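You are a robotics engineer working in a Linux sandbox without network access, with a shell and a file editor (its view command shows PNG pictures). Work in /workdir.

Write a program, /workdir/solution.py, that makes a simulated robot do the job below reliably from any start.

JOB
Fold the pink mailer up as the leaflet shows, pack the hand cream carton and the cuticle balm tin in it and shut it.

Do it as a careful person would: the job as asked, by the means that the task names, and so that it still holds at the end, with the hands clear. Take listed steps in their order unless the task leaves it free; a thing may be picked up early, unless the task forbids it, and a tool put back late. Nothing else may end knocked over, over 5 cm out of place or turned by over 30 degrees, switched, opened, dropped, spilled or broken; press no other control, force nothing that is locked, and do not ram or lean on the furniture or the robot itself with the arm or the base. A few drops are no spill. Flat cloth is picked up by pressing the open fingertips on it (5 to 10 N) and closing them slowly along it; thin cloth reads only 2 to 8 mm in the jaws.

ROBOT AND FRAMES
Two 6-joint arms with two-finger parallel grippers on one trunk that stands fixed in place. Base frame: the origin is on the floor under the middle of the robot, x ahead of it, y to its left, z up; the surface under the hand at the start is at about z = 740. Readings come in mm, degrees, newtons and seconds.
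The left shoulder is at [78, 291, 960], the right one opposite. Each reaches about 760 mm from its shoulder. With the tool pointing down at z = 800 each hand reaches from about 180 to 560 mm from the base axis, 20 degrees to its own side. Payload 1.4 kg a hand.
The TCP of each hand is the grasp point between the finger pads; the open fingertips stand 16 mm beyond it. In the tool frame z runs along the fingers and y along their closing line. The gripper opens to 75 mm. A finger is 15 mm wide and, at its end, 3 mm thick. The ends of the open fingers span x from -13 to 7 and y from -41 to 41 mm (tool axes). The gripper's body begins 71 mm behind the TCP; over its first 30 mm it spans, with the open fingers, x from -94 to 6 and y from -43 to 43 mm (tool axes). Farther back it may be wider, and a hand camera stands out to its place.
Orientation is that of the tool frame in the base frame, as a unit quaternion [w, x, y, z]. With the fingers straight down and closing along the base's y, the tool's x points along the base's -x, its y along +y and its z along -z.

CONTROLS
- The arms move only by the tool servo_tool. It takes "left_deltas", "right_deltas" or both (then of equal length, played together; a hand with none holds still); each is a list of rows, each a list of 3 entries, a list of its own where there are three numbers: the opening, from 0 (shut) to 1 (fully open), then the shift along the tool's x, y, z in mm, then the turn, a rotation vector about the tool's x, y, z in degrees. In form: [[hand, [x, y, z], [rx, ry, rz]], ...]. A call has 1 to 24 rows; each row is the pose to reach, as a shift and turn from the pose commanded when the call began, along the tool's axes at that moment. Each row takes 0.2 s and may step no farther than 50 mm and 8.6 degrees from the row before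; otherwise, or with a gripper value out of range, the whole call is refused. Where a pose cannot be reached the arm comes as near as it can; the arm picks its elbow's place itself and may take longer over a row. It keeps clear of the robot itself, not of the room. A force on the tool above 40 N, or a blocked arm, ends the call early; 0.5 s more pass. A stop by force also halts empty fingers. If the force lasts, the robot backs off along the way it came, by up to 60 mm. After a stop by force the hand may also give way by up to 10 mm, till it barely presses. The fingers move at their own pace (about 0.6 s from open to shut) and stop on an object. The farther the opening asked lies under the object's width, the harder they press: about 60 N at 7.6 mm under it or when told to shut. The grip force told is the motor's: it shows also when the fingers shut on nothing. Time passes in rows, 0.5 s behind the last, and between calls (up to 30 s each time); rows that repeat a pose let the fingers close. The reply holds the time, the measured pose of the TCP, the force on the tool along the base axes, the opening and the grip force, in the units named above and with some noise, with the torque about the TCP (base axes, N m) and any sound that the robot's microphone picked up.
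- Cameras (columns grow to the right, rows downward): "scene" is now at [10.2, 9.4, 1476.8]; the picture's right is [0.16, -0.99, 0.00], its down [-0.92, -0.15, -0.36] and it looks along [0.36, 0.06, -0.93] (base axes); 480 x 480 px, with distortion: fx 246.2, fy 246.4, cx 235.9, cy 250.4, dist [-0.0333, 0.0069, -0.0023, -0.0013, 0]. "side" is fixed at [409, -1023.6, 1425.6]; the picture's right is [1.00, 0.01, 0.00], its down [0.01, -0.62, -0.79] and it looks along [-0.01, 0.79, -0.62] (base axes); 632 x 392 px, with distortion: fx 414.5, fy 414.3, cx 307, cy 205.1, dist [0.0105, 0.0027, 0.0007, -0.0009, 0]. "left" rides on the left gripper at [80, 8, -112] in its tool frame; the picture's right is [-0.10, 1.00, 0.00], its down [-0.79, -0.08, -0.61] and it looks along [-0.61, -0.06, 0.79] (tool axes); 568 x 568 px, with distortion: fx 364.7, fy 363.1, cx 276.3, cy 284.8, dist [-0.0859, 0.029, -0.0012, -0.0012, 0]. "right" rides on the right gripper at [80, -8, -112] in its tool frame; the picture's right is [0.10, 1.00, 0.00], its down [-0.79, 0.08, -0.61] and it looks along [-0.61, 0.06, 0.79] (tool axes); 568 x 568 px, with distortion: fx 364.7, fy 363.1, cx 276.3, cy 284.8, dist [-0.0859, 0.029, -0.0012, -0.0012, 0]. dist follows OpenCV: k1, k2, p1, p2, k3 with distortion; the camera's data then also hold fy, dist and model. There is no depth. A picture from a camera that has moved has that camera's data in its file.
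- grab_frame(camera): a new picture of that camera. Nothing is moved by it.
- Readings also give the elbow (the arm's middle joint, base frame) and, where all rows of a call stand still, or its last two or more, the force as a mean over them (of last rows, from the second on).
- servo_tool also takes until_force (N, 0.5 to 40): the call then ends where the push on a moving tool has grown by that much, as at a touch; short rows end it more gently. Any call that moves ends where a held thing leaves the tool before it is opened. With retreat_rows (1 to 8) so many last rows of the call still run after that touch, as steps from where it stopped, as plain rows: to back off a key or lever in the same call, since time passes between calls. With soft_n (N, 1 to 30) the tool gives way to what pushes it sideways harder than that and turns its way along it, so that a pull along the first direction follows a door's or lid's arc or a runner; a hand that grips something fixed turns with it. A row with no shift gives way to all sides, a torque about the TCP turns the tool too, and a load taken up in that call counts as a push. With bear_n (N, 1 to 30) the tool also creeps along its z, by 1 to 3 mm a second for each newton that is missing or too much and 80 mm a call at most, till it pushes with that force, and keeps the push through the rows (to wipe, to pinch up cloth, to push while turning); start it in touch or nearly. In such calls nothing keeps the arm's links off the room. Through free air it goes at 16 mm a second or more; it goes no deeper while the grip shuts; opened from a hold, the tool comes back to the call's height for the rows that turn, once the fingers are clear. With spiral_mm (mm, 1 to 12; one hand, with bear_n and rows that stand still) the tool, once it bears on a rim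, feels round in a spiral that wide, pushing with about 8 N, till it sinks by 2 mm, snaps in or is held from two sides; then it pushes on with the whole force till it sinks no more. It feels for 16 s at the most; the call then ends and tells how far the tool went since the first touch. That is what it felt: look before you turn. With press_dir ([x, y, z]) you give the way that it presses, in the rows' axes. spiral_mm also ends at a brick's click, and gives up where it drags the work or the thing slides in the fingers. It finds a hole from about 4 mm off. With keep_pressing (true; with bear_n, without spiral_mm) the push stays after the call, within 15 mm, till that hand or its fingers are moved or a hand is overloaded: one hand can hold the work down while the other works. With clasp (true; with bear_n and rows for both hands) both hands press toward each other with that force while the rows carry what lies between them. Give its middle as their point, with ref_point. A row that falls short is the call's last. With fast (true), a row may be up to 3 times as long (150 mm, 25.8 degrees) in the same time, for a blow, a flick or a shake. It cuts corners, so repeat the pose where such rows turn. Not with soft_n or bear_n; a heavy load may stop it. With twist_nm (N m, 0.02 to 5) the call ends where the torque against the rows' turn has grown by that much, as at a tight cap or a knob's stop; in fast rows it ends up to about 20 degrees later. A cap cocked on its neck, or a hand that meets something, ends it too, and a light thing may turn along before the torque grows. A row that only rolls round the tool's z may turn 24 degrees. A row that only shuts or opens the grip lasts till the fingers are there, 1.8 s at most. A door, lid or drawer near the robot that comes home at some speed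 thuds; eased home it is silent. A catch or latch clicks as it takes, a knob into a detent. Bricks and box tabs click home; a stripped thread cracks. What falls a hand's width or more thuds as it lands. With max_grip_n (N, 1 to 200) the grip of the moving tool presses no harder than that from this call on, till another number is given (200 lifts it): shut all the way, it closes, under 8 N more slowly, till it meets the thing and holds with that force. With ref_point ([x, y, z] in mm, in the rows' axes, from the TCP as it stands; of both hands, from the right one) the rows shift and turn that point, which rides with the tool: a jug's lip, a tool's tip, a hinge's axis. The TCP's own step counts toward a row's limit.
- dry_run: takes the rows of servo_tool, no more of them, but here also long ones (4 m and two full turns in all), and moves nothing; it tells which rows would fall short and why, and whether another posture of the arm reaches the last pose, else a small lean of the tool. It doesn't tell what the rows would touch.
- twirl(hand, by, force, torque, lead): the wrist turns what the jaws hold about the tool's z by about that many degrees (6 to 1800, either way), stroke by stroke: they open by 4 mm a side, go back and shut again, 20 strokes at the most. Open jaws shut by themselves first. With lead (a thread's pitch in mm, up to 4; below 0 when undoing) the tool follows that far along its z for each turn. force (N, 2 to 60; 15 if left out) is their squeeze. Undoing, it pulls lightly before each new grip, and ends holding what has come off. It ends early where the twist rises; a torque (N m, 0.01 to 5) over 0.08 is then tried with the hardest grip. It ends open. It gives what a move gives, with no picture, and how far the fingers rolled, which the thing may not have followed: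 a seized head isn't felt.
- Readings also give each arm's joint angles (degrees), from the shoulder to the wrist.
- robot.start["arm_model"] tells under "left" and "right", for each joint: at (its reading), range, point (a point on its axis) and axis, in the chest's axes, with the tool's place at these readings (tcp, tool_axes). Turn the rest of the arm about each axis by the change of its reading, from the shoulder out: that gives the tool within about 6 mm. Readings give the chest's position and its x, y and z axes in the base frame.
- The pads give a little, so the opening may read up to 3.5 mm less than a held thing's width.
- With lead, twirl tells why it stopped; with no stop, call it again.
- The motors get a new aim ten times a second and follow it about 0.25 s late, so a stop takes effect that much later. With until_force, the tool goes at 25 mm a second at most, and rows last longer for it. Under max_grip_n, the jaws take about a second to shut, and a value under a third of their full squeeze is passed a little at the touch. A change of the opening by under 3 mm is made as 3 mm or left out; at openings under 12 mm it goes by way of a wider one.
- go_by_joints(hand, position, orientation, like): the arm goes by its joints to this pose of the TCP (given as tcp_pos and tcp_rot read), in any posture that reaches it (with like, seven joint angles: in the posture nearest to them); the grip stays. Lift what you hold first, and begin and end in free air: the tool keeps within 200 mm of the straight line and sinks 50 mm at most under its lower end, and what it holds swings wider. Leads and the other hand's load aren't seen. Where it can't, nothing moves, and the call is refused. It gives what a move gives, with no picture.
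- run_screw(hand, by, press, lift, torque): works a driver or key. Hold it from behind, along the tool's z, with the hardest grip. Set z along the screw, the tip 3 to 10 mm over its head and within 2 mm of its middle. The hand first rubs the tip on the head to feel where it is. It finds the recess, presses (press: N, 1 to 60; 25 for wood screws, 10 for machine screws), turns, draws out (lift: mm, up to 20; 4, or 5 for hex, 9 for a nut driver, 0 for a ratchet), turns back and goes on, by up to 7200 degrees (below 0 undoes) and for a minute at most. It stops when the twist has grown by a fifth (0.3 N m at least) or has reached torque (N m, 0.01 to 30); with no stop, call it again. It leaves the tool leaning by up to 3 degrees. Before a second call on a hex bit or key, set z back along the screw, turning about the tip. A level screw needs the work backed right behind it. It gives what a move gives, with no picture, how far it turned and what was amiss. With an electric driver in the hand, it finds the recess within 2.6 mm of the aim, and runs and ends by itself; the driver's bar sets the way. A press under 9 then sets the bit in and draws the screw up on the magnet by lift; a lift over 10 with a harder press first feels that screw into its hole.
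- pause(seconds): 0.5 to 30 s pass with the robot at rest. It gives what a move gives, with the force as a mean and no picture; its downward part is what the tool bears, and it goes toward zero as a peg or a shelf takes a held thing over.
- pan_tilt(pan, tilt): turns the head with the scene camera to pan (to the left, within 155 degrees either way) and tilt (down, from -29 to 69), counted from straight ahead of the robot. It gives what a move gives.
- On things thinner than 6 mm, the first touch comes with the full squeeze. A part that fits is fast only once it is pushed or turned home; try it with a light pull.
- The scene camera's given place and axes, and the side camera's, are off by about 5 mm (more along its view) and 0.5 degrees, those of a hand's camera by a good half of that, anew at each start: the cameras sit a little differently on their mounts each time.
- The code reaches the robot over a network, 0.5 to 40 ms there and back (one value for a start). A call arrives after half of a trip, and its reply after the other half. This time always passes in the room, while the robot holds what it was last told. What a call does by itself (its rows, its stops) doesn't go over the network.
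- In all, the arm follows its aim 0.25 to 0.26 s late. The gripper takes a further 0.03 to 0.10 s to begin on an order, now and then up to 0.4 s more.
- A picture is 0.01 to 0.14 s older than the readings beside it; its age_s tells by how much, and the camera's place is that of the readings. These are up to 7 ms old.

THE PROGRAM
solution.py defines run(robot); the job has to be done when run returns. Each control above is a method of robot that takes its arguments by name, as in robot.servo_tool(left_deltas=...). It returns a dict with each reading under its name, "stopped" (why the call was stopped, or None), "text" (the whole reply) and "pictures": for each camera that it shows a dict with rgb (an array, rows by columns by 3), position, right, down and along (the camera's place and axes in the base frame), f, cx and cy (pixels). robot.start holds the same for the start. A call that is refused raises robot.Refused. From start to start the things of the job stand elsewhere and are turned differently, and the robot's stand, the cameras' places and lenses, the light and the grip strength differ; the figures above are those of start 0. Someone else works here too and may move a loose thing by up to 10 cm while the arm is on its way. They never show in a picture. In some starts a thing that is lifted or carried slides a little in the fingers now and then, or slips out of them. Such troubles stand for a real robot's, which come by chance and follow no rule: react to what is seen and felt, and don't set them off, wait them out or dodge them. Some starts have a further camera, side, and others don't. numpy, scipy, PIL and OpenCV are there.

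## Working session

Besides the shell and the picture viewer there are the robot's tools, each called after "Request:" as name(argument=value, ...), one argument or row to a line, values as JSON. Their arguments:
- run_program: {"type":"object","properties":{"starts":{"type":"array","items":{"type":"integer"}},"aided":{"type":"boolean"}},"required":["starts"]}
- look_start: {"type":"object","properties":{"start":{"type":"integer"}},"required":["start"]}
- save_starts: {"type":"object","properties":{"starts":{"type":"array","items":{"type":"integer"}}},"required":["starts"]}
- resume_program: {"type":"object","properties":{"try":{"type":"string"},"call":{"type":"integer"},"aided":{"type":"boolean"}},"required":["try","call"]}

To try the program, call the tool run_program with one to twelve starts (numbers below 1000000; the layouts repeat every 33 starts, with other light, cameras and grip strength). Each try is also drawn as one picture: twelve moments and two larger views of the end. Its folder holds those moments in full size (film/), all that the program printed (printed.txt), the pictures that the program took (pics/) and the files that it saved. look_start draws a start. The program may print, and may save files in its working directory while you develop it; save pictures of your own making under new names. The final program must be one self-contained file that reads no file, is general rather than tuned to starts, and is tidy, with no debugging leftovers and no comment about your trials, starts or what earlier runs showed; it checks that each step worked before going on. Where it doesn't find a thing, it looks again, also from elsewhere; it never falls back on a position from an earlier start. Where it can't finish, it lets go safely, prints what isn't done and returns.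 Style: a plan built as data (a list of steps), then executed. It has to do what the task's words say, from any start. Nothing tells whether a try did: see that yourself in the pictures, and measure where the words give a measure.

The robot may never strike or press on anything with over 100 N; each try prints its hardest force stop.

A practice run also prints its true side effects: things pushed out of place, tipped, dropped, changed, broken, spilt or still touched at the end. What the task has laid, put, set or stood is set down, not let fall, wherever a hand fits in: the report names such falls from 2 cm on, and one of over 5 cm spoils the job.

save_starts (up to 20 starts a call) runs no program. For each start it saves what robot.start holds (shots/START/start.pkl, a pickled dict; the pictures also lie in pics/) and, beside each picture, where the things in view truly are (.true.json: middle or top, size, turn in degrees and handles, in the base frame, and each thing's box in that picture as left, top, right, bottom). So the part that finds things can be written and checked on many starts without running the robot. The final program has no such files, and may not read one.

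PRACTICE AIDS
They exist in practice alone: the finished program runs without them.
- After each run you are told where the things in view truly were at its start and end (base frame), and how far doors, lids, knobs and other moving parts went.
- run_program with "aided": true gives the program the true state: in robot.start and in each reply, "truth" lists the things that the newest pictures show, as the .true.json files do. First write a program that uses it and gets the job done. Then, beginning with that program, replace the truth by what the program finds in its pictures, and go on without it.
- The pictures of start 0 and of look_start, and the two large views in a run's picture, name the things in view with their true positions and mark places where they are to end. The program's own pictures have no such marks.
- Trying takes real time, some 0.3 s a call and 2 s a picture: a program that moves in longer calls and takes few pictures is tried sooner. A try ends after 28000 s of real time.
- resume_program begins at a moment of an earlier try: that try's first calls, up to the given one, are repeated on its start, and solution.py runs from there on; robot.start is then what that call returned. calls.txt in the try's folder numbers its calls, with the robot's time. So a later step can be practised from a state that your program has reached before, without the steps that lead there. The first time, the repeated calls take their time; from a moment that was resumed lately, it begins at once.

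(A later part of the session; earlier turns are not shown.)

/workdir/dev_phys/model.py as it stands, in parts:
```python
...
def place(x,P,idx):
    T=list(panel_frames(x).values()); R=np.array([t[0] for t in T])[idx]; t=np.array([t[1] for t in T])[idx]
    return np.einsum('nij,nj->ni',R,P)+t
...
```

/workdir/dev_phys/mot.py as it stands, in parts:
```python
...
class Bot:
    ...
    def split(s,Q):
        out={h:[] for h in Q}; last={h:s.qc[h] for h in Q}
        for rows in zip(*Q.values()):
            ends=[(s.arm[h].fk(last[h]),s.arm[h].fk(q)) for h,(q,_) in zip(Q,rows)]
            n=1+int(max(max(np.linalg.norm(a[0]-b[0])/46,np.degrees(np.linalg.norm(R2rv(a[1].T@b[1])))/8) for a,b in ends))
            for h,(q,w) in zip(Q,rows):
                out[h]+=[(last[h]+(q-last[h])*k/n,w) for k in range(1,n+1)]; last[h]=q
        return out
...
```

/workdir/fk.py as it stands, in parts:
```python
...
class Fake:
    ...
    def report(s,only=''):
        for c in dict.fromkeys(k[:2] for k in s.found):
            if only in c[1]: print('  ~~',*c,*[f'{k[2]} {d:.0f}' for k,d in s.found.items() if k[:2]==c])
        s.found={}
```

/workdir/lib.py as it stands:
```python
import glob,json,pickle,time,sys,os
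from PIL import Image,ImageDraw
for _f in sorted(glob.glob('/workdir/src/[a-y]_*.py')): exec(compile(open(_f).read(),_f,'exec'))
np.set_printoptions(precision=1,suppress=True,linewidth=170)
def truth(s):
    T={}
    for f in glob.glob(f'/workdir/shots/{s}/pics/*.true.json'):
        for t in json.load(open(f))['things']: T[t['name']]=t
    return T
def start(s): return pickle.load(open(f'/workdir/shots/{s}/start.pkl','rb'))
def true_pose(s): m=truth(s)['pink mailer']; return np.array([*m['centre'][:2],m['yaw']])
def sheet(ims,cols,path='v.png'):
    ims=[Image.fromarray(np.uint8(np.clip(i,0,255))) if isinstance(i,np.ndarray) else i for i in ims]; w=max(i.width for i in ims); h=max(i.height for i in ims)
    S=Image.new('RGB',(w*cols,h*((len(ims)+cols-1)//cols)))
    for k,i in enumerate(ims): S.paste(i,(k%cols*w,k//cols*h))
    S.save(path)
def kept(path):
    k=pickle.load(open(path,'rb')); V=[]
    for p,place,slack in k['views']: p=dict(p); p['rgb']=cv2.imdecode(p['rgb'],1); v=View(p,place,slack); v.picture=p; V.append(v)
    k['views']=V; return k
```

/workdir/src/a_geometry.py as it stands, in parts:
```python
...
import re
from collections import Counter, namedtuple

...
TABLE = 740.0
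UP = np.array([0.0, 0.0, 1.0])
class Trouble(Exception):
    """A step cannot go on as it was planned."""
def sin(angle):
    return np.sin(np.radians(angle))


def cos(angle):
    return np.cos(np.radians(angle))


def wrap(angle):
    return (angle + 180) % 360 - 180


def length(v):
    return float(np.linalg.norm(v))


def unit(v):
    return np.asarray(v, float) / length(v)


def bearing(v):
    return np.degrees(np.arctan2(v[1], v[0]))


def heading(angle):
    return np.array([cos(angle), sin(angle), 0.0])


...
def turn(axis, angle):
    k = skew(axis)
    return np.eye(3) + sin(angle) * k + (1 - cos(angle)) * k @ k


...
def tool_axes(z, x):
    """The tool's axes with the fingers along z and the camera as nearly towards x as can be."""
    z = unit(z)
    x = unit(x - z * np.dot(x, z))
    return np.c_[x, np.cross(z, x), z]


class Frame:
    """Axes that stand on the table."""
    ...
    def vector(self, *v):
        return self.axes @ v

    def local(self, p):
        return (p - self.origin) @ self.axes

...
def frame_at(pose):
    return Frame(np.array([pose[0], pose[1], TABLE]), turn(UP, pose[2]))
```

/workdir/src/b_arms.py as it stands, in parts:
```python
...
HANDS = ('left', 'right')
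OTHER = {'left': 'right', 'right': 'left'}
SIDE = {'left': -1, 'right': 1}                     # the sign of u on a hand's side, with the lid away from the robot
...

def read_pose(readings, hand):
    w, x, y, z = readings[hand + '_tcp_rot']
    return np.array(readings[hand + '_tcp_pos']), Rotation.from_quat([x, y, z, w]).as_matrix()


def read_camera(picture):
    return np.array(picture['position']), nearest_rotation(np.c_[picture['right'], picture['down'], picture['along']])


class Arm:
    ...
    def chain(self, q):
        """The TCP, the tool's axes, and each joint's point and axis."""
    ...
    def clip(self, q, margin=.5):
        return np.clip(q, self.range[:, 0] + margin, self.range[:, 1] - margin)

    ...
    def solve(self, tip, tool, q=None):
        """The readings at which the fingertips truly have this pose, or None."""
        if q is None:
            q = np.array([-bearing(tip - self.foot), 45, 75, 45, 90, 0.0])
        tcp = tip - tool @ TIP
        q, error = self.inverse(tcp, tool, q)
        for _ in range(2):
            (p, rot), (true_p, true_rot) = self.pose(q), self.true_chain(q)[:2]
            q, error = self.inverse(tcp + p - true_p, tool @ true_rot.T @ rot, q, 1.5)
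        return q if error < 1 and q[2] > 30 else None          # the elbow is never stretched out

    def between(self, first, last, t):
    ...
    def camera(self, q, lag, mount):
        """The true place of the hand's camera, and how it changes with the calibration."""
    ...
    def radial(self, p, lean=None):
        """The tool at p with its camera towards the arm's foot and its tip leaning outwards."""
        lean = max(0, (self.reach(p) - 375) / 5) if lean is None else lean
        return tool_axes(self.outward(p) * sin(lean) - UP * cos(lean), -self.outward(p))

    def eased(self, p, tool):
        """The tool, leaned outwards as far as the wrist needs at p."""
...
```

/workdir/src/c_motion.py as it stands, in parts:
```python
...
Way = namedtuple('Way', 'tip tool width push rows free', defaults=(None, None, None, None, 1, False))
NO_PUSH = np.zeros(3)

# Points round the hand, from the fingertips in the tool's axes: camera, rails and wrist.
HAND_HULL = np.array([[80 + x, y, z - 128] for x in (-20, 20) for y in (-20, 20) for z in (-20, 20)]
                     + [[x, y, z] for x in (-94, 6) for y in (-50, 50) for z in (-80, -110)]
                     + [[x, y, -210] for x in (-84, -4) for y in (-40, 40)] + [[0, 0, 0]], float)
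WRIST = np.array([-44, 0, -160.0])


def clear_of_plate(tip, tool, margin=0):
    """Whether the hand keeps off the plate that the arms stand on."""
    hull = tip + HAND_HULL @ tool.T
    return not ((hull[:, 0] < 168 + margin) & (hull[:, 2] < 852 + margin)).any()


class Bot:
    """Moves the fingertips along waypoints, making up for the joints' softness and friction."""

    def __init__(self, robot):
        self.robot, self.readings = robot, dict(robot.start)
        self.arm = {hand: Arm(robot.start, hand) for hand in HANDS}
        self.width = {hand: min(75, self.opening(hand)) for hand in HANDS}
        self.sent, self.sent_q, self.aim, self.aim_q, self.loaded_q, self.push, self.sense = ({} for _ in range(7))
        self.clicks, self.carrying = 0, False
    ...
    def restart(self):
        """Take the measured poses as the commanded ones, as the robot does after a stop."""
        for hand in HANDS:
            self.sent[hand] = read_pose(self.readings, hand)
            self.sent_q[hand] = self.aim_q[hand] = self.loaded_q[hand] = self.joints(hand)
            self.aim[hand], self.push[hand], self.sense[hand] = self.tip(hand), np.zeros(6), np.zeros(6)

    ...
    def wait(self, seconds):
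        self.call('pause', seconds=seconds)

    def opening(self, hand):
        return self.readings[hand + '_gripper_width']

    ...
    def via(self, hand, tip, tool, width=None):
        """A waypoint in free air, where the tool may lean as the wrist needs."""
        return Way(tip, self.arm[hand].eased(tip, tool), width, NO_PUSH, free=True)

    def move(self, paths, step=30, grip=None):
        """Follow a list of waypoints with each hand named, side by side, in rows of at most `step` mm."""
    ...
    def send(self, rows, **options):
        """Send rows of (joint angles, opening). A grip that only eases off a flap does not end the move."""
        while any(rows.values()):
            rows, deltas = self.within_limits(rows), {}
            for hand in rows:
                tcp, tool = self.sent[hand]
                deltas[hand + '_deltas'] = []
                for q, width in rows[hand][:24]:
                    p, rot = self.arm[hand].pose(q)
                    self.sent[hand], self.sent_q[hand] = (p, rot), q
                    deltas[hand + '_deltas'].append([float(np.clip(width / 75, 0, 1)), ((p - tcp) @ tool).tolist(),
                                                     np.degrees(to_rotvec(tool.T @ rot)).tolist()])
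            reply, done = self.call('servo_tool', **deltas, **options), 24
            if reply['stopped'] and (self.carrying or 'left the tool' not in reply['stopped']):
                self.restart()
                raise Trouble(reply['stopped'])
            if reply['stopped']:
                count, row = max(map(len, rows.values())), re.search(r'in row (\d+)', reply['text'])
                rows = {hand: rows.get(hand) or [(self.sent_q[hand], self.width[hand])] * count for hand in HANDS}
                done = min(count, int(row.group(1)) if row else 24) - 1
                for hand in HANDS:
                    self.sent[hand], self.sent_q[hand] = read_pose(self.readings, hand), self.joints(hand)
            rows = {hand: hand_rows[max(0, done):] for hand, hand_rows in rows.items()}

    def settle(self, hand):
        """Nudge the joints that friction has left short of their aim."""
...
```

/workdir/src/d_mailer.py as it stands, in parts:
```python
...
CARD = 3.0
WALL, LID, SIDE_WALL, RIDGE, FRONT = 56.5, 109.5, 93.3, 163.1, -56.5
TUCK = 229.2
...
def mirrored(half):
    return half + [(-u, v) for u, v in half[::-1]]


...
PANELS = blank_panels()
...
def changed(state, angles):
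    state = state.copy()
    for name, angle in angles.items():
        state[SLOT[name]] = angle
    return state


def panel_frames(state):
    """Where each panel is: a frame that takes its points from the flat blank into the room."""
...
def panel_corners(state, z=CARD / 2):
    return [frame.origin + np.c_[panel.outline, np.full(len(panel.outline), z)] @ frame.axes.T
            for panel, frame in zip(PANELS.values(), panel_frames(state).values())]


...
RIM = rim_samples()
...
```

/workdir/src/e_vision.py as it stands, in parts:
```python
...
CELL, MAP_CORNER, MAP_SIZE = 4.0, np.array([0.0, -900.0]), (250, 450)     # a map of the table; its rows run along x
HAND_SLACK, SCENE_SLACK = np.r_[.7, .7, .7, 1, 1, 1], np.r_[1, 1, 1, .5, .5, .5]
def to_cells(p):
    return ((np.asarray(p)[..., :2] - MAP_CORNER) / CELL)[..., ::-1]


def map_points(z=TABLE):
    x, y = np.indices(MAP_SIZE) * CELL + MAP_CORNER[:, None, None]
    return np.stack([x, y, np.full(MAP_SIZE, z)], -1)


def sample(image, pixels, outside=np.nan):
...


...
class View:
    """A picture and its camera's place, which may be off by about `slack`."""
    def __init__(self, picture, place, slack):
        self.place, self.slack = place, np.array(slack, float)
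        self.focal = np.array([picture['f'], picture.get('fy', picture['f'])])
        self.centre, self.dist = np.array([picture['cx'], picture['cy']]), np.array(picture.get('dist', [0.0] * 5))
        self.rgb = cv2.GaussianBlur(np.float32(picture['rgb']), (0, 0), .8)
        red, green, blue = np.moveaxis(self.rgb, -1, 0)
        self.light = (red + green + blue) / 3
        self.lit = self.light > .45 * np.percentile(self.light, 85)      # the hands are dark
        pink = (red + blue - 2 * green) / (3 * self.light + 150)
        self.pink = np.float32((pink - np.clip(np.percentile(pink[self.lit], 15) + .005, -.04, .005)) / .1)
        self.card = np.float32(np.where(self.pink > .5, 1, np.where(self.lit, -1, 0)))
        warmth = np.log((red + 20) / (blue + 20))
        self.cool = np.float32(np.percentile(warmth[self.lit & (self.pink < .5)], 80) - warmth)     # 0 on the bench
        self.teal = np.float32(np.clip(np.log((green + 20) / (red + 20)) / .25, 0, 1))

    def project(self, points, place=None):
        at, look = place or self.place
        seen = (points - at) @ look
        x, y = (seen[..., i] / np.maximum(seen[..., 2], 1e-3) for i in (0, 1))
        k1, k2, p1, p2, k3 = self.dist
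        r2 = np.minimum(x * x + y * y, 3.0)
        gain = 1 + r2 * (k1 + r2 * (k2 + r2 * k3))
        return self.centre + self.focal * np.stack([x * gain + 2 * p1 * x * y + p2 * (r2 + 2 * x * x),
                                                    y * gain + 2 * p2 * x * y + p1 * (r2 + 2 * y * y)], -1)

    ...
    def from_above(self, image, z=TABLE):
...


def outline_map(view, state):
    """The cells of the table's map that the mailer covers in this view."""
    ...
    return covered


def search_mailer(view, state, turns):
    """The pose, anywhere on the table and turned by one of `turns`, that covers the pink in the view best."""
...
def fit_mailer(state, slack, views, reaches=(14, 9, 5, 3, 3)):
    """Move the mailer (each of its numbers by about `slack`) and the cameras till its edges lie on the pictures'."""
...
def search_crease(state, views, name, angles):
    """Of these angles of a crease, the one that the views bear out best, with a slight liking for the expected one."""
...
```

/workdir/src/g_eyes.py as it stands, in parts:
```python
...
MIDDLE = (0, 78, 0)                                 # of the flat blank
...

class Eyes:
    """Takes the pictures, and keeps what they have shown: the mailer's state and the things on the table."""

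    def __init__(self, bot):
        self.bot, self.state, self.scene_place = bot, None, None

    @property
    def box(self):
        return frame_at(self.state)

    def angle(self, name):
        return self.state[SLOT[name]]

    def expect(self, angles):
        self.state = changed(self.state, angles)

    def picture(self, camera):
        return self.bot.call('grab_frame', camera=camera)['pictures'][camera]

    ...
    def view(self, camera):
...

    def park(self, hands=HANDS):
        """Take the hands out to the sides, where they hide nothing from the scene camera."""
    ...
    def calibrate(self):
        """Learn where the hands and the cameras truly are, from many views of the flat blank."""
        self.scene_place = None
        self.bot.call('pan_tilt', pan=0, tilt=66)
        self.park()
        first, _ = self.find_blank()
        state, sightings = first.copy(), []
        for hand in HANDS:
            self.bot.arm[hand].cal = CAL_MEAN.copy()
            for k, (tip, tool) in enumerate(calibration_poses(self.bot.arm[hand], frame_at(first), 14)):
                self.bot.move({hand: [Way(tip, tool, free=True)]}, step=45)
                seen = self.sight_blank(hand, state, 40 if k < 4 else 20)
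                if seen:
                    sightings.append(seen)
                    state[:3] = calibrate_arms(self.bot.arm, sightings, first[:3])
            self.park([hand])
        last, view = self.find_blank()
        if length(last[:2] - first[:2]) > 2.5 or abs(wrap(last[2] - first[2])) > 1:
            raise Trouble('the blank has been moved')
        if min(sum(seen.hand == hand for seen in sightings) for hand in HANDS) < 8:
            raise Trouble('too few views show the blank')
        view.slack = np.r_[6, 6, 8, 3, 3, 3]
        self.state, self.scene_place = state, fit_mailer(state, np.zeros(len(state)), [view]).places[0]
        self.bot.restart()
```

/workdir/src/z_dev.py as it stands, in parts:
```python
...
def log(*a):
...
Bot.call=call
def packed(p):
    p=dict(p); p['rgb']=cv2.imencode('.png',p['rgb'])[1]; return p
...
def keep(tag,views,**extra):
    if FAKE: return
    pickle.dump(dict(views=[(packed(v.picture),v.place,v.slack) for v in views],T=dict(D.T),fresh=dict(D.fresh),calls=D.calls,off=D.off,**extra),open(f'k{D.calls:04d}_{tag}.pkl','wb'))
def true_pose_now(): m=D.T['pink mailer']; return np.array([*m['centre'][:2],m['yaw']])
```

View /workdir/v.png

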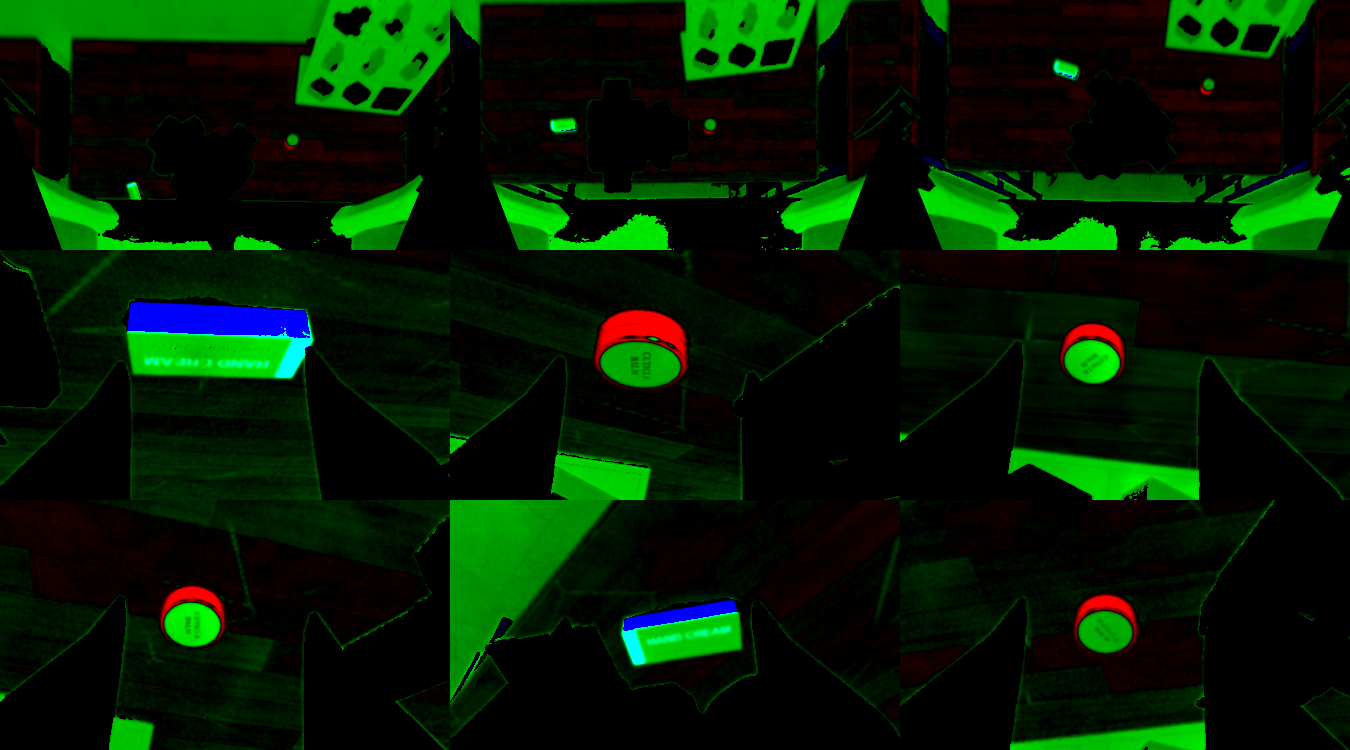

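```bash
cd /workdir; cat > src/f_things.py <<'E'
# ================================================================================================ bench and things

Thing = namedtuple('Thing', 'name outline height width mark u')      # u is where it goes in the box
CARTON = Thing('hand cream carton', np.array(mirrored([(45, -18), (45, 18)])), 20, 36, 'teal', -33)
TIN = Thing('cuticle balm tin', 24.5 * np.array([heading(a)[:2] for a in range(0, 360, 15)]), 18, 49, 'gold', 25)


def search_thing(view, thing, pose, radius, floor=0):
    """The pose within `radius` at which the view shows the thing best, and how well (1 at best)."""
    mark = getattr(view, thing.mark)
    evidence = np.maximum(view.pale, mark)
    evidence = np.float32(np.where(view.lit, 2 * evidence - 1, mark))
    top, at = TABLE + floor + thing.height, view.place[0]
    for radius, cell, turns in ((radius, 3, range(0, 180, 10)), (9, 1, range(-9, 10))):
        half, margin = int(radius / cell), int(85 / cell)
        x, y = (np.indices((2 * (half + margin) + 1,) * 2) - half - margin) * cell + pose[:2, None, None]
        pixels = view.project(np.stack([x, y, np.full(x.shape, top)], -1))
        seen, marked, found = sample(evidence, pixels, 0), sample(mark, pixels, 0), []
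        parallax = (at[:2] - pose[:2]) * thing.height / (at[2] - TABLE - floor)
        for yaw in pose[2] + np.array(turns if thing is CARTON else [0]):
            corners = thing.outline @ turn(UP, yaw)[:2, :2].T
            hull = cv2.convexHull(np.int32((np.r_[corners, corners + parallax][:, ::-1] / cell + margin) * 16))
            inside = cv2.fillConvexPoly(np.zeros((2 * margin + 1,) * 2, np.uint8), hull, 255, cv2.LINE_AA, 4) / 255
            ring = cv2.dilate(inside, cv2.getStructuringElement(cv2.MORPH_ELLIPSE, (18 // cell + 1,) * 2)) - inside
            shape = cv2.matchTemplate(seen, np.float32(inside / inside.sum() - ring / ring.sum()) / 2, cv2.TM_CCORR)
            colour = cv2.matchTemplate(marked, np.float32(inside / inside.sum()), cv2.TM_CCORR)
            _, score, _, (column, row) = cv2.minMaxLoc(shape * np.clip(colour / .04, 0, 1))
            found.append((score, np.r_[pose[:2] + cell * np.array([row - half, column - half]), yaw]))
        score, pose = max(found, key=lambda f: f[0])
    return pose, score


class Bench:
    """The bench top as the scene camera shows it: where it ends and where something else stands on it."""

    def __init__(self, view, state):
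        card = view.from_above(view.card) > .5
        wood = (view.from_above(np.float32((np.abs(view.cool) < .2) & view.lit)) > .5) & ~card
        _, parts = cv2.connectedComponents(cv2.morphologyEx(np.uint8(wood | card), cv2.MORPH_OPEN, np.ones((5, 5))))
        bare = parts == np.bincount(parts[outline_map(view, state) > 0], minlength=2)[1:].argmax() + 1
        wood = cv2.morphologyEx(np.uint8(bare & wood), cv2.MORPH_OPEN, np.ones((5, 5)))
        top = cv2.fillConvexPoly(np.zeros(MAP_SIZE, np.uint8), cv2.convexHull(cv2.findNonZero(wood)), 1)
        free = cv2.morphologyEx(np.uint8(bare), cv2.MORPH_CLOSE, np.ones((23, 23))) & top
        taken = cv2.morphologyEx(top & ~free, cv2.MORPH_OPEN, np.ones((13, 13)))
        self.room_map = CELL * cv2.distanceTransform(free, cv2.DIST_L2, 5)
        self.gap_map = CELL * cv2.distanceTransform(1 - taken, cv2.DIST_L2, 5)
        self.edge = MAP_CORNER[0] + CELL * top[:, int(to_cells([0, 0])[0])].argmax()

    def room(self, points):
        """How far these points lie inside the bare part of the top."""
        return sample(self.room_map, to_cells(np.atleast_2d(points))[None], 0)[0]

    def gap(self, points):
        """How far these points lie from whatever else stands on the top."""
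        return sample(self.gap_map, to_cells(np.atleast_2d(points))[None], 999)[0]


E
python3 - <<'E'
p='/workdir/src/e_vision.py'; s=open(p).read()
s=s.replace("""        self.teal = np.float32(np.clip(np.log((green + 20) / (red + 20)) / .25, 0, 1))
""","""        self.pale = np.float32(np.clip(self.cool / .15 - 1, 0, 1) * (self.pink < .5))
        self.gold = np.float32(np.clip(-self.cool / .15 - 1, 0, 1))
        self.teal = np.float32(np.clip(np.log((green + 20) / (red + 20)) / .15 - 1, 0, 1))
""")
open(p,'w').write(s)
E
cat > /tmp/t.py <<'E'
exec(open('/workdir/lib.py').read())
ims=[]
def err(p,t,off=np.zeros(3)): return np.r_[p[:2]-t['centre'][:2]-off[:2],(p[2]-t['yaw']+90)%180-90 if 'carton' in t['name'] else 0]
for s in (0,3,7,13,27):
    k=kept(glob.glob(f'runs/058_start{s}/k*scene.pkl')[0]); v=k['views'][0]; b=Bench(v,k['state']); ims.append(np.dstack([b.room_map*2,(b.gap_map==0)*255,b.room_map>0])[::-1,::-1]*[1,1,90])
    t0=time.time(); out=[]
    for th in (CARTON,TIN):
        p,sc=search_thing(v,th,np.r_[450,0,0.],620); out+=[err(p,k['T'][th.name]),round(sc,2)]
        for f in sorted(glob.glob(f'runs/058_start{s}/k*t.pkl')):
            c=kept(f)
            if c['name']==th.name: p2,sc=search_thing(c['views'][0],th,p,60); out+=[err(p2,k['T'][th.name]),round(sc,2)]
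    print(s,b.edge,k['off'],*out,round(time.time()-t0,1))
sheet(ims,3)
for s in range(33):
    pic=start(s)['pictures']['scene']; v=View(pic,read_camera(pic),SCENE_SLACK); T=truth(s); out=[]
    for th in (CARTON,TIN):
        p,sc=search_thing(v,th,np.r_[450,0,0.],620); out.append(f'{length(err(p,T[th.name])[:2]):.0f}:{sc:.2f}')
    print(s,*out,end=' | ')
E
python3 /tmp/t.py
```

```text
0 188.0 [ 3.9 -4.5 -0.8] [14. -4.  2.] 0.55 [10. -4. -1.] 0.56 [10. -4. -1.] 0.55 [-5. -4.  0.] 0.62 [ 0. -8.  0.] 0.79 [ 3. -9.  0.] 0.76 0.6
3 256.0 [9.2 0.4 0.9] [ 7.  1. -1.] 0.55 [6. 0. 0.] 0.89 [6. 4. 0.] 0.81 [11.  4.  0.] 0.61 [16.  4.  0.] 0.77 [16.  2.  0.] 0.75 0.6
7 208.0 [8.8 0.4 0.6] [-878. -823.   -6.] -0.0 [-947. -892.  -15.] 0.0 [-947. -892.  -15.] 0.0 [6. 4. 0.] 0.5 [10.  0.  0.] 0.77 [11.  0.  0.] 0.73 0.6
13 196.0 [3.3 1.6 0.2] [ 3. -1.  1.] 0.73 [ 0. -2.  0.] 0.89 [ 0. -1. -1.] 0.84 [-1.  7.  0.] 0.31 [5. 2. 0.] 0.75 [5. 2. 0.] 0.72 0.6
27 208.0 [ 0.  -8.5 -1.5] [  3. -11.  -2.] 0.81 [  5. -12.  -1.] 0.9 [  8. -15.   1.] 0.85 [-6. -7.  0.] 0.58 [ -1. -13.   0.] 0.77 [ -5. -13.   0.] 0.74 0.6
0 18:0.16 254:0.45 | 1 11:0.33 252:0.46 | 2 4:0.42 409:0.38 | 3 6:0.24 1:0.58 | 4 1:0.22 867:0.34 | 5 8:0.05 579:0.40 | 6 7:0.18 160:0.39 | 7 1203:0.00 895:0.31 | 8 10:0.86 18:0.67 | 9 18:0.26 550:0.39 | 10 16:0.79 5:0.71 | 11 4:0.80 4:0.60 | 12 1182:0.00 150:0.38 | 13 32:0.25 1056:0.37 | 14 5:0.36 373:0.38 | 15 13:0.33 233:0.45 | 16 15:0.25 15:0.65 | 17 4:0.82 4:0.52 | 18 11:0.18 407:0.29 | 19 2:0.33 212:0.37 | 20 9:0.83 8:0.57 | 21 0:0.75 607:0.26 | 22 7:0.23 303:0.33 | 23 17:0.82 10:0.69 | 24 1256:0.00 9:0.64 | 25 6:0.25 301:0.40 | 26 6:0.42 327:0.40 | 27 9:0.82 7:0.48 | 28 7:0.68 60:0.29 | 29 1248:-0.00 518:0.38 | 30 8:0.87 6:0.42 | 31 15:0.27 6:0.43 | 32 12:0.85 3:0.61 | 
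```

View /workdir/v.png

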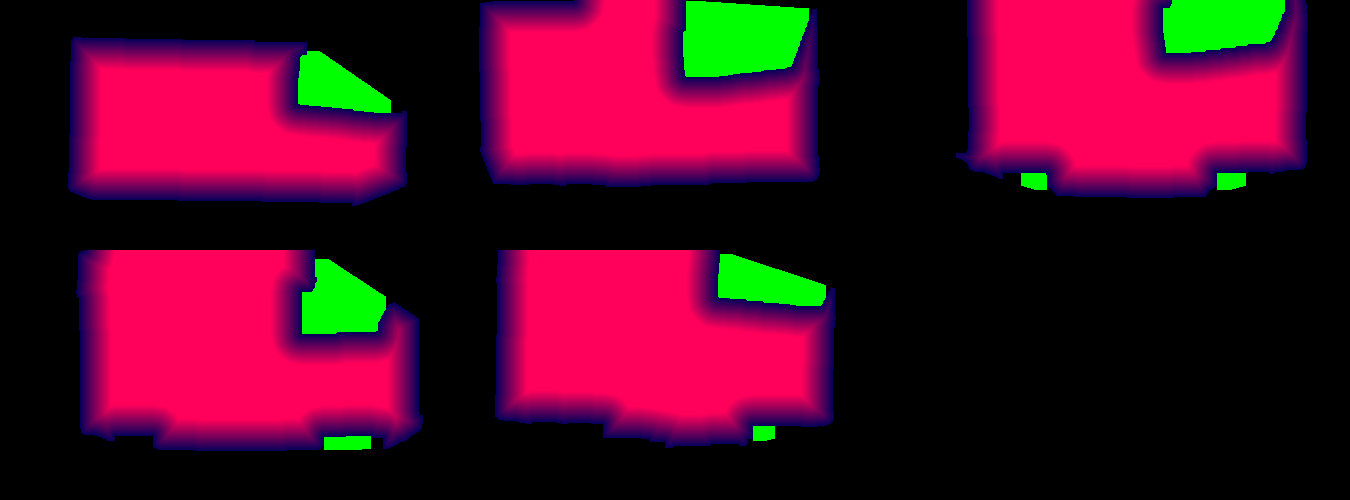

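```bash
cd /workdir; cat > /tmp/t.py <<'E'
exec(open('/workdir/lib.py').read())
np.set_printoptions(precision=2)
for s in (0,3,7,13,27):
    k=kept(glob.glob(f'runs/058_start{s}/k*scene.pkl')[0]); v=k['views'][0]
    L,C=v.from_above(v.light),v.from_above(v.cool); col=int(to_cells([0,-330 if s!=13 else 250])[0])
    if s in(7,13,27): print(s,L[52:92:4,col].round(),C[52:92:4,col],L[90:200,100:350].mean().round())
    g=np.log((v.rgb[...,1]+20)/(v.rgb[...,0]+20)); w=np.median(g[v.lit&(np.abs(v.cool)<.1)])
    x,y=np.int32(v.project(np.array(k['T'][CARTON.name]['centre']))); a=g[y-14:y+14,x-14:x+14]
    x,y=np.int32(v.project(np.array(k['T'][TIN.name]['centre']))); b=v.cool[y-9:y+9,x-9:x+9]
    print(s,'wood',round(w,2),'carton',np.percentile(a-w,[80,90,95,99]),'tin',np.percentile(b,[1,5,10,75,90,99]),'dark',np.percentile((g-w)[~v.lit],[50,90]))
E
python3 /tmp/t.py
```

```text
0 wood -0.23 carton [0.19 0.21 0.24 0.41] tin [-0.45 -0.33 -0.17  0.27  0.32  0.34] dark [0.17 0.18]
3 wood -0.22 carton [0.23 0.29 0.33 0.46] tin [-0.46 -0.29 -0.19  0.27  0.32  0.34] dark [0.17 0.19]
7 [ 77.  78.  84.  86.  85.  82.  80. 121. 150. 155.] [ 0.26  0.19  0.17  0.18  0.17  0.16  0.13 -0.01 -0.05 -0.05] 147.0
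7 wood -0.26 carton [0.13 0.2  0.22 0.3 ] tin [-0.45 -0.26 -0.19  0.    0.25  0.29] dark [0.16 0.18]
13 [ 78.  78.  81.  87. 138. 147. 147. 142. 136. 139.] [ 0.14  0.14  0.12  0.03 -0.08 -0.1  -0.08 -0.1  -0.12 -0.1 ] 141.0
13 wood -0.18 carton [0.15 0.2  0.27 0.56] tin [-0.65 -0.45 -0.26 -0.06  0.18  0.21] dark [0.14 0.17]
27 [ 66.  43.  42.  40.  39.  39. 115. 173. 168. 149.] [ 0.36  0.35  0.31  0.33  0.33  0.31  0.06  0.02  0.   -0.05] 149.0
27 wood -0.2 carton [0.21 0.27 0.35 0.43] tin [-0.59 -0.37 -0.19  0.06  0.28  0.32] dark [0.15 0.18]
```

```bash
cd /workdir; python3 - <<'E'
p='/workdir/src/e_vision.py'; s=open(p).read()
i=s.index("        warmth = np.log"); j=s.index("    def project")
s=s[:i]+"""        warmth, verdure = np.log((red + 20) / (blue + 20)), np.log((green + 20) / (red + 20))
        wood = (self.card < 0) & (warmth > np.percentile(warmth[self.card < 0], 93) - .2)
        cool = np.median(warmth[wood]) - warmth
        self.wood = np.float32((self.card < 0) & (np.abs(cool) < .18) & (self.light > .7 * np.median(self.light[wood])))
        self.pale, self.gold = np.clip(cool / .12 - 1, 0, 1) * (self.pink < .5), np.clip(-cool / .15 - 1, 0, 1)
        self.teal = np.clip((verdure - np.median(verdure[wood]) - .23) / .08, 0, 1)

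"""+s[j:]
open(p,'w').write(s)
p='/workdir/src/f_things.py'; s=open(p).read()
s=s.replace("        wood = (view.from_above(np.float32((np.abs(view.cool) < .2) & view.lit)) > .5) & ~card\n","        wood = view.from_above(view.wood) > .5\n")
s=s.replace("def search_thing(view, thing, pose, radius, floor=0):","def search_thing(view, bench, thing, pose, radius, floor=0):")
s=s.replace("        pixels = view.project(np.stack([x, y, np.full(x.shape, top)], -1))\n","        points = np.stack([x, y, np.full(x.shape, top)], -1)\n        pixels, on_bench = view.project(points), bench.room(points[margin:-margin, margin:-margin]) > 0\n")
s=s.replace("shape * np.clip(colour / .04, 0, 1))","shape * np.clip(colour / .04, 0, 1) * on_bench)")
s=s.replace("sample(self.room_map, to_cells(np.atleast_2d(points))[None], 0)[0]","read_map(self.room_map, points, 0)").replace("sample(self.gap_map, to_cells(np.atleast_2d(points))[None], 999)[0]","read_map(self.gap_map, points, 999)")
s=s.replace("class Bench:","""def read_map(chart, points, outside):
    return sample(chart, to_cells(points).reshape(-1, *np.shape(points)[-2:-1] or [1], 2), outside).squeeze()


class Bench:""")
open(p,'w').write(s)
E
cat > /tmp/t.py <<'E'
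exec(open('/workdir/lib.py').read())
ims=[]
def err(p,t,off=np.zeros(3)): return np.r_[p[:2]-t['centre'][:2]-off[:2],(p[2]-t['yaw']+90)%180-90 if 'carton' in t['name'] else 0]
for s in (0,3,7,13,27):
    k=kept(glob.glob(f'runs/058_start{s}/k*scene.pkl')[0]); v=k['views'][0]; b=Bench(v,k['state'])
    t0=time.time(); out=[]
    for th in (CARTON,TIN):
        p,sc=search_thing(v,b,th,np.r_[450,0,0.],620); out+=[err(p,k['T'][th.name]),round(sc,2)]
        for f in sorted(glob.glob(f'runs/058_start{s}/k*t.pkl')):
            c=kept(f)
            if c['name']==th.name: p2,sc=search_thing(c['views'][0],b,th,p,60); out+=[err(p2,k['T'][th.name]),round(sc,2)]
    print(s,b.edge,*out,round(time.time()-t0,1),b.room(np.array([400,0])),b.room(np.array([[400,0],[300,0]])))
for s in range(33):
    pic=start(s)['pictures']['scene']; v=View(pic,read_camera(pic),SCENE_SLACK); T=truth(s); out=[]; b=Bench(v,np.r_[true_pose(s),np.zeros(16)])
    ims.append(cv2.resize(np.dstack([b.room_map*2,(b.gap_map==0)*255,(b.room_map>0)*90.])[::-1,::-1],None,fx=.4,fy=.4))
    for th in (CARTON,TIN):
        p,sc=search_thing(v,b,th,np.r_[450,0,0.],620); out.append(f'{length(err(p,T[th.name])[:2]):.0f}:{sc:.2f}')
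    print(s,*out,int(b.edge),end=' | ')
sheet(ims,7)
E
python3 /tmp/t.py
```

```text
0 188.0 [14. -3.  2.] 0.54 [10. -4. -1.] 0.56 [10. -4. -1.] 0.56 [-4. -5.  0.] 0.69 [ 0. -8.  0.] 0.8 [ 3. -9.  0.] 0.77 0.8 208.0 [208. 108.]
3 268.0 [7. 0. 0.] 0.81 [6. 0. 0.] 0.91 [6. 4. 0.] 0.82 [12.  4.  0.] 0.68 [16.  4.  0.] 0.79 [18.  3.  0.] 0.77 0.7 128.0 [128.  28.]
7 308.0 [ 9.  0. -1.] 0.79 [15.  1.  0.] 0.91 [18.  2. -1.] 0.83 [10.  3.  0.] 0.65 [12.  1.  0.] 0.79 [10.  0.  0.] 0.75 0.7 96.0 [96.  0.]
13 256.0 [ 4. -2.  0.] 0.82 [ 0. -2.  0.] 0.9 [ 0. -1. -1.] 0.85 [5. 3. 0.] 0.66 [5. 2. 0.] 0.77 [5. 2. 0.] 0.75 0.7 140.0 [140.  40.]
27 304.0 [  3. -12.   0.] 0.75 [  5. -12.  -1.] 0.91 [  8. -15.   1.] 0.86 [-5. -8.  0.] 0.68 [ -1. -14.   0.] 0.79 [ -5. -13.   0.] 0.75 0.7 92.0 [92.  0.]
0 9:0.45 4:0.64 192 | 1 7:0.75 6:0.49 204 | 2 6:0.80 6:0.66 196 | 3 6:0.76 1:0.68 256 | 4 49:0.24 7:0.65 204 | 5 9:0.74 6:0.56 188 | 6 7:0.85 5:0.38 212 | 7 7:0.76 9:0.65 292 | 8 10:0.82 17:0.73 220 | 9 11:0.69 13:0.72 196 | 10 16:0.77 7:0.76 196 | 11 4:0.75 3:0.72 208 | 12 40:0.11 7:0.62 248 | 13 47:0.26 7:0.62 248 | 14 8:0.78 7:0.63 196 | 15 5:0.78 2:0.03 188 | 16 15:0.78 14:0.71 208 | 17 4:0.76 3:0.61 188 | 18 12:0.77 13:0.71 192 | 19 1:0.80 1:0.69 192 | 20 9:0.78 10:0.73 256 | 21 1:0.84 5:0.65 192 | 22 10:0.82 732:-0.00 208 | 23 14:0.69 9:0.73 252 | 24 13:0.75 9:0.72 256 | 25 38:0.30 8:0.70 252 | 26 3:0.81 6:0.66 252 | 27 10:0.70 11:0.69 308 | 28 8:0.67 808:-0.00 304 | 29 574:0.00 20:0.58 224 | 30 8:0.80 7:0.55 260 | 31 15:0.79 7:0.64 216 | 32 12:0.81 4:0.69 212 | 
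```

```bash
cd /workdir; python3 - <<'E'
p='/workdir/src/g_eyes.py'; s=open(p).read()
s=s.replace("class Eyes:","class Job:").replace('''    """Takes the pictures, and keeps what they have shown: the mailer's state and the things on the table."""

    def __init__(self, bot):
        self.bot, self.state, self.scene_place = bot, None, None
''','''    """Takes the pictures, and keeps what they have shown: the bench, the mailer's state and the things' poses."""

    def __init__(self, robot):
        self.bot, self.tries = Bot(robot), Counter()
        self.state = self.scene_place = self.bench = self.lead = self.depth = None
        self.things, self.moved = {}, set()
''').replace('''    def expect(self, angles):
        self.state = changed(self.state, angles)
''','''    def expect(self, angles):
        """Note where creases should come to rest; the next look seeks them over their whole range."""
        self.state = changed(self.state, angles)
        self.moved |= set(angles)
''')
s=s.replace('''        self.bot.restart()
''','''        view.place = self.scene_place
        self.bench = Bench(view, state)
        self.depth = max(390, self.bench.edge + 100)
        self.lead = 'left' if 80 < state[2] % 360 < 260 else 'right'
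        self.bot.restart()
        self.find_things([view])

    def find_things(self, views):
        for thing in (CARTON, TIN):
            pose, score = max((search_thing(view, self.bench, thing, np.r_[450, 0, 0], 650) for view in views),
                              key=lambda found: found[1])
            if score > .45:
                self.things[thing.name] = pose

    def lookout(self, hand):
        """Where a hand's camera sees the whole mailer, aslant from its own side."""
        corners = np.vstack(panel_corners(self.state))[:, :2]
        centre = np.r_[(corners.min(0) + corners.max(0)) / 2, TABLE]
        tip = np.array([np.clip(centre[0] - 75, 270, 420), centre[1] - SIDE[hand] * 225, TABLE + 200])
        out = unit((tip - centre) * [1, 1, 0])
        return self.bot.via(hand, tip, tool_axes(-out * sin(28) - UP * cos(28), out), 75)

    def fitted(self, state, views, shift=6):
        slack = np.r_[shift, shift, shift / 3, [10 if name in self.moved else 3 for name in CREASES]]
        fit = fit_mailer(state, slack, views)
        return fit._replace(state=np.r_[fit.state[:3], np.maximum(fit.state[3:], 0)])

    def look(self):
        """Bring the mailer's state up to date from both hands' cameras and the scene camera."""
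        self.bot.move({hand: [self.lookout(hand)] for hand in HANDS}, step=40, grip=200)
        self.interpret([self.view(camera) for camera in (*HANDS, 'scene')])

    def interpret(self, views):
        sought = search_mailer(views[-1], self.state, range(-30, 31, 6))[0]
        fit = max((self.fitted(state, views) for state in (self.state, sought)), key=lambda fit: fit.matched)
        state = fit.state
        for name in (name for name in CREASES if name in self.moved):
            state = changed(state, {name: search_crease(state, views, name, np.arange(0, 121, 5))})
        fit = max(fit, self.fitted(state, views), key=lambda fit: fit.matched)
        if fit.share < .45:
            raise Trouble('the mailer is not seen as expected')
        self.state, self.moved = fit.state, set()

    def refine(self, hand):
        """Check from close by that the mailer lies where it was seen, and take its pose from there."""
        fit = fit_mailer(self.state, np.r_[6, 6, 2, np.where(self.state[3:] > 5, 5, .5)], [self.view(hand)])
        if fit.share < .45:
            raise Trouble('the mailer is not where it was seen')
        self.state = np.r_[fit.state[:3], self.state[3:]]
''')
open(p,'w').write(s)

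p='/workdir/src/c_motion.py'; s=open(p).read()
i=s.index("# Points round the hand"); j=s.index("class Bot:")
s=s[:i].rstrip()+"\n\n\n"+s[j:]
s=s.replace("""            if reply['stopped'] and (self.carrying or 'left the tool' not in reply['stopped']):
                self.restart()
                raise Trouble(reply['stopped'])
""","""            if reply['stopped'] and (self.carrying or 'left the tool' not in reply['stopped']):
                self.restart()
                raise Trouble(reply['stopped'])
            if 'out of reach' in reply['text']:
                self.restart()
                raise Trouble('an arm fell short of its pose')
""")
open(p,'w').write(s)
p='/workdir/src/b_arms.py'; s=open(p).read()
s=s.replace('''

def read_pose(''','''
# Points round the hand, from the fingertips in the tool's axes: camera, rails and wrist.
HAND_HULL = np.array([[80 + x, y, z - 128] for x in (-20, 20) for y in (-20, 20) for z in (-20, 20)]
                     + [[x, y, z] for x in (-94, 6) for y in (-50, 50) for z in (-80, -110)]
                     + [[x, y, -210] for x in (-84, -4) for y in (-40, 40)] + [[0, 0, 0]], float)
WRIST = np.array([-44, 0, -160.0])


def clear_of_plate(tip, tool, margin=0):
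    """Whether the hand keeps off the plate that the arms stand on."""
    hull = tip + HAND_HULL @ tool.T
    return not ((hull[:, 0] < 168 + margin) & (hull[:, 2] < 852 + margin)).any()


def read_pose(''')
s=s.replace('''        return q if error < 1 and q[2] > 30 else None          # the elbow is never stretched out
''','''        from_shoulder = np.linalg.norm(tip + HAND_HULL @ tool.T - self.chain(q)[2][1], axis=1).min()
        return q if error < 1 and q[2] > 30 and from_shoulder > 80 and clear_of_plate(tip, tool) else None
''').replace('''"""The readings at which the fingertips truly have this pose, or None."""''','''"""The readings at which the fingertips truly have this pose, with the elbow bent and the hand clear of the
        robot; None if there are none."""''')
open(p,'w').write(s)
E
cat > src/h_blank.py <<'E'
# ================================================================================================== the flat blank

DRAG_SPOTS = mirrored([(116, -88), (116, 88), (125, 0), (190, 0), (106, 183)]) + [(0, 255)]


def press(point, tool, force):
    """Waypoints that set the shut fingertips gently on a point and bear down on it."""
    return [Way(point + 27 * UP, tool, 0), Way(point + 6 * UP, rows=2), Way(point, rows=2), Way(push=-force * UP)]


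def let_up(bot, hand, by):
    tip, tool = bot.aim[hand]
    return [Way(push=NO_PUSH), Way(tip - tool[:, 2] * by)]


def across(tool, towards):
    """The fingers' closing line, in the sense that points along `towards`."""
    return tool[:, 1] * np.sign(tool[:, 1] @ towards)


class Crease(Frame):
    """Axes under a crease: along it towards the robot, out into its flap, and up."""

    def __init__(self, box, at, out):
        out = box.vector(*out, 0)
        along = np.cross(out, UP)
        super().__init__(box.point(*at, 0), np.c_[-np.sign(along[0]) * along, out, UP])

    def leaning(self, lean, back):
        """The tool, leaning out over the flap and back towards the robot."""
        return tool_axes(-self.vector(sin(back), sin(lean) * cos(back), cos(lean) * cos(back)), self.axes[:, 0])

    def ray(self, angle):
        return self.vector(0, cos(angle), sin(angle))

    def under(self, angle, radius, push=0, tool=None):
        """The fingertips against the flap's outer face when it stands at that angle."""
        inward = self.ray(angle + 90)
        return Way(self.point(0, 0, CARD / 2) + radius * self.ray(angle) - 4 * inward, tool, 0, push * inward)


def sideways_pose(job):
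    """The blank before the robot with its front wall towards the lead hand, as the long walls are folded."""
    k = SIDE[job.lead]
    return np.array([job.depth, -k * 65, job.state[2] + wrap(90 - 90 * k - job.state[2])])


def off_pose(job, goal):
    error = goal - job.state[:3]
    return max(abs(error[0]) / 22, abs(error[1]) / 35, abs(error[2]) / 7)


def drag_path(now, goal, turning):
    """Frames of the blank as its middle goes straight to its goal, and a little beyond as the fingertips slip."""
    first, last = frame_at(now).point(*MIDDLE), frame_at(goal).point(*MIDDLE)
    turns = [turn(UP, now[2] + (goal[2] - now[2]) * t * turning) for t in np.linspace(0, 1.15, 21)]
    return [Frame(middle - axes @ MIDDLE, axes) for middle, axes in zip(np.linspace(first, first + 1.15 * (last - first), 21), turns)]


def plan_drag(job, goal):
    """The spots for the two fingertips that take the blank farthest along its path, and that part of the path."""
    arms, outline = job.bot.arm, np.c_[RIM[::4, :2], np.zeros(len(RIM[::4]))]
    for turning in (1, .5, 0):
        path = drag_path(job.state[:3], goal, turning)
        gaps = [job.bench.gap(frame.origin + outline @ frame.axes.T).min() for frame in path]
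        if min(gaps) >= min(gaps[0] - 3, 15):
            break
    tracks = {spot: np.array([frame.point(*spot, CARD) for frame in path]) for spot in DRAG_SPOTS}
    usable, wrists, plans = {}, {}, []
    for (spot, track), hand in product(tracks.items(), HANDS):
        reach = np.array([arms[hand].reach(p) for p in track])
        usable[spot, hand] = (reach > 230) & (reach < 570) & (track[:, 0] > 235) & (job.bench.room(track) > 15)
        wrists[spot, hand] = track + [arms[hand].radial(p) @ WRIST for p in track]
    for left, right in product(DRAG_SPOTS, repeat=2):
        fine = (usable[left, 'left'] & usable[right, 'right'] & (tracks[left][:, 1] - tracks[right][:, 1] > 120)
                & (np.linalg.norm(wrists[left, 'left'] - wrists[right, 'right'], axis=1) > 175))
        count = int(np.cumprod(fine).sum())
        if count > 2 and length(np.subtract(left, right)) > 200:
            strain = max(abs(arms[hand].reach(p) - 350) for hand, spot in zip(HANDS, (left, right))
                         for p in tracks[spot][:count])
            plans.append((count - strain / 150, left, right, count))
    if not plans:
        raise Trouble('the hands cannot take the blank along')
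    _, left, right, count = max(plans)
    return {'left': tracks[left][:count], 'right': tracks[right][:count]}, path[count - 1]


def drag_blank(job, force=7):
    """Slide and turn the blank under two fingertips."""
    bot = job.bot
    tracks, end = plan_drag(job, sideways_pose(job))
    bot.move({hand: [bot.via(hand, track[0] + 70 * UP, bot.arm[hand].radial(track[0]))] for hand, track in tracks.items()})
    job.refine(min(HANDS, key=lambda hand: bot.arm[hand].reach(tracks[hand][0])))
    paths = {hand: press(track[0], bot.arm[hand].radial(track[0]), force) for hand, track in tracks.items()}
    for hand, track in tracks.items():
        track = track[np.linspace(0, len(track) - 1, 2 + len(track) // 3).round().astype(int)]
        pushes = [force * (.6 * step / (length(step) + 2) - UP) for step in np.diff(track, axis=0)]
        paths[hand] += [Way(push=pushes[0])] + [Way(p, bot.arm[hand].radial(p), push=push)
                                                for p, push in zip(track[1:], pushes)]
    bot.move(paths, step=15)
    moved = np.r_[end.origin[:2] - job.state[:2], wrap(bearing(end.axes[:, 0]) - job.state[2])]
    job.state[:3] += moved / 1.15
    bot.move({hand: [Way(bot.tip(hand)[0], push=NO_PUSH), Way(bot.tip(hand)[0] + 50 * UP)] for hand in HANDS})


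def lift_flap(job, hand, name, at, span, back=0, roll=41):
    """Raise a flat flap: one finger stands behind its crease, the other grips its edge, and the hand rolls."""
    bot, out = job.bot, PANELS[name].outward
    crease = Crease(job.box, at, out)
    tool = crease.leaning(2, back)
    bot.move({hand: [bot.via(hand, crease.point(0, 30, 120), tool, 75), Way(crease.point(0, 30, 50), tool)]})
    job.refine(hand)
    crease = Crease(job.box, at, out)

    def way(behind, z, angle, gap, width, push=None, rows=1):
        tool = crease.leaning(-angle, max(back, (angle - 8) * .3))
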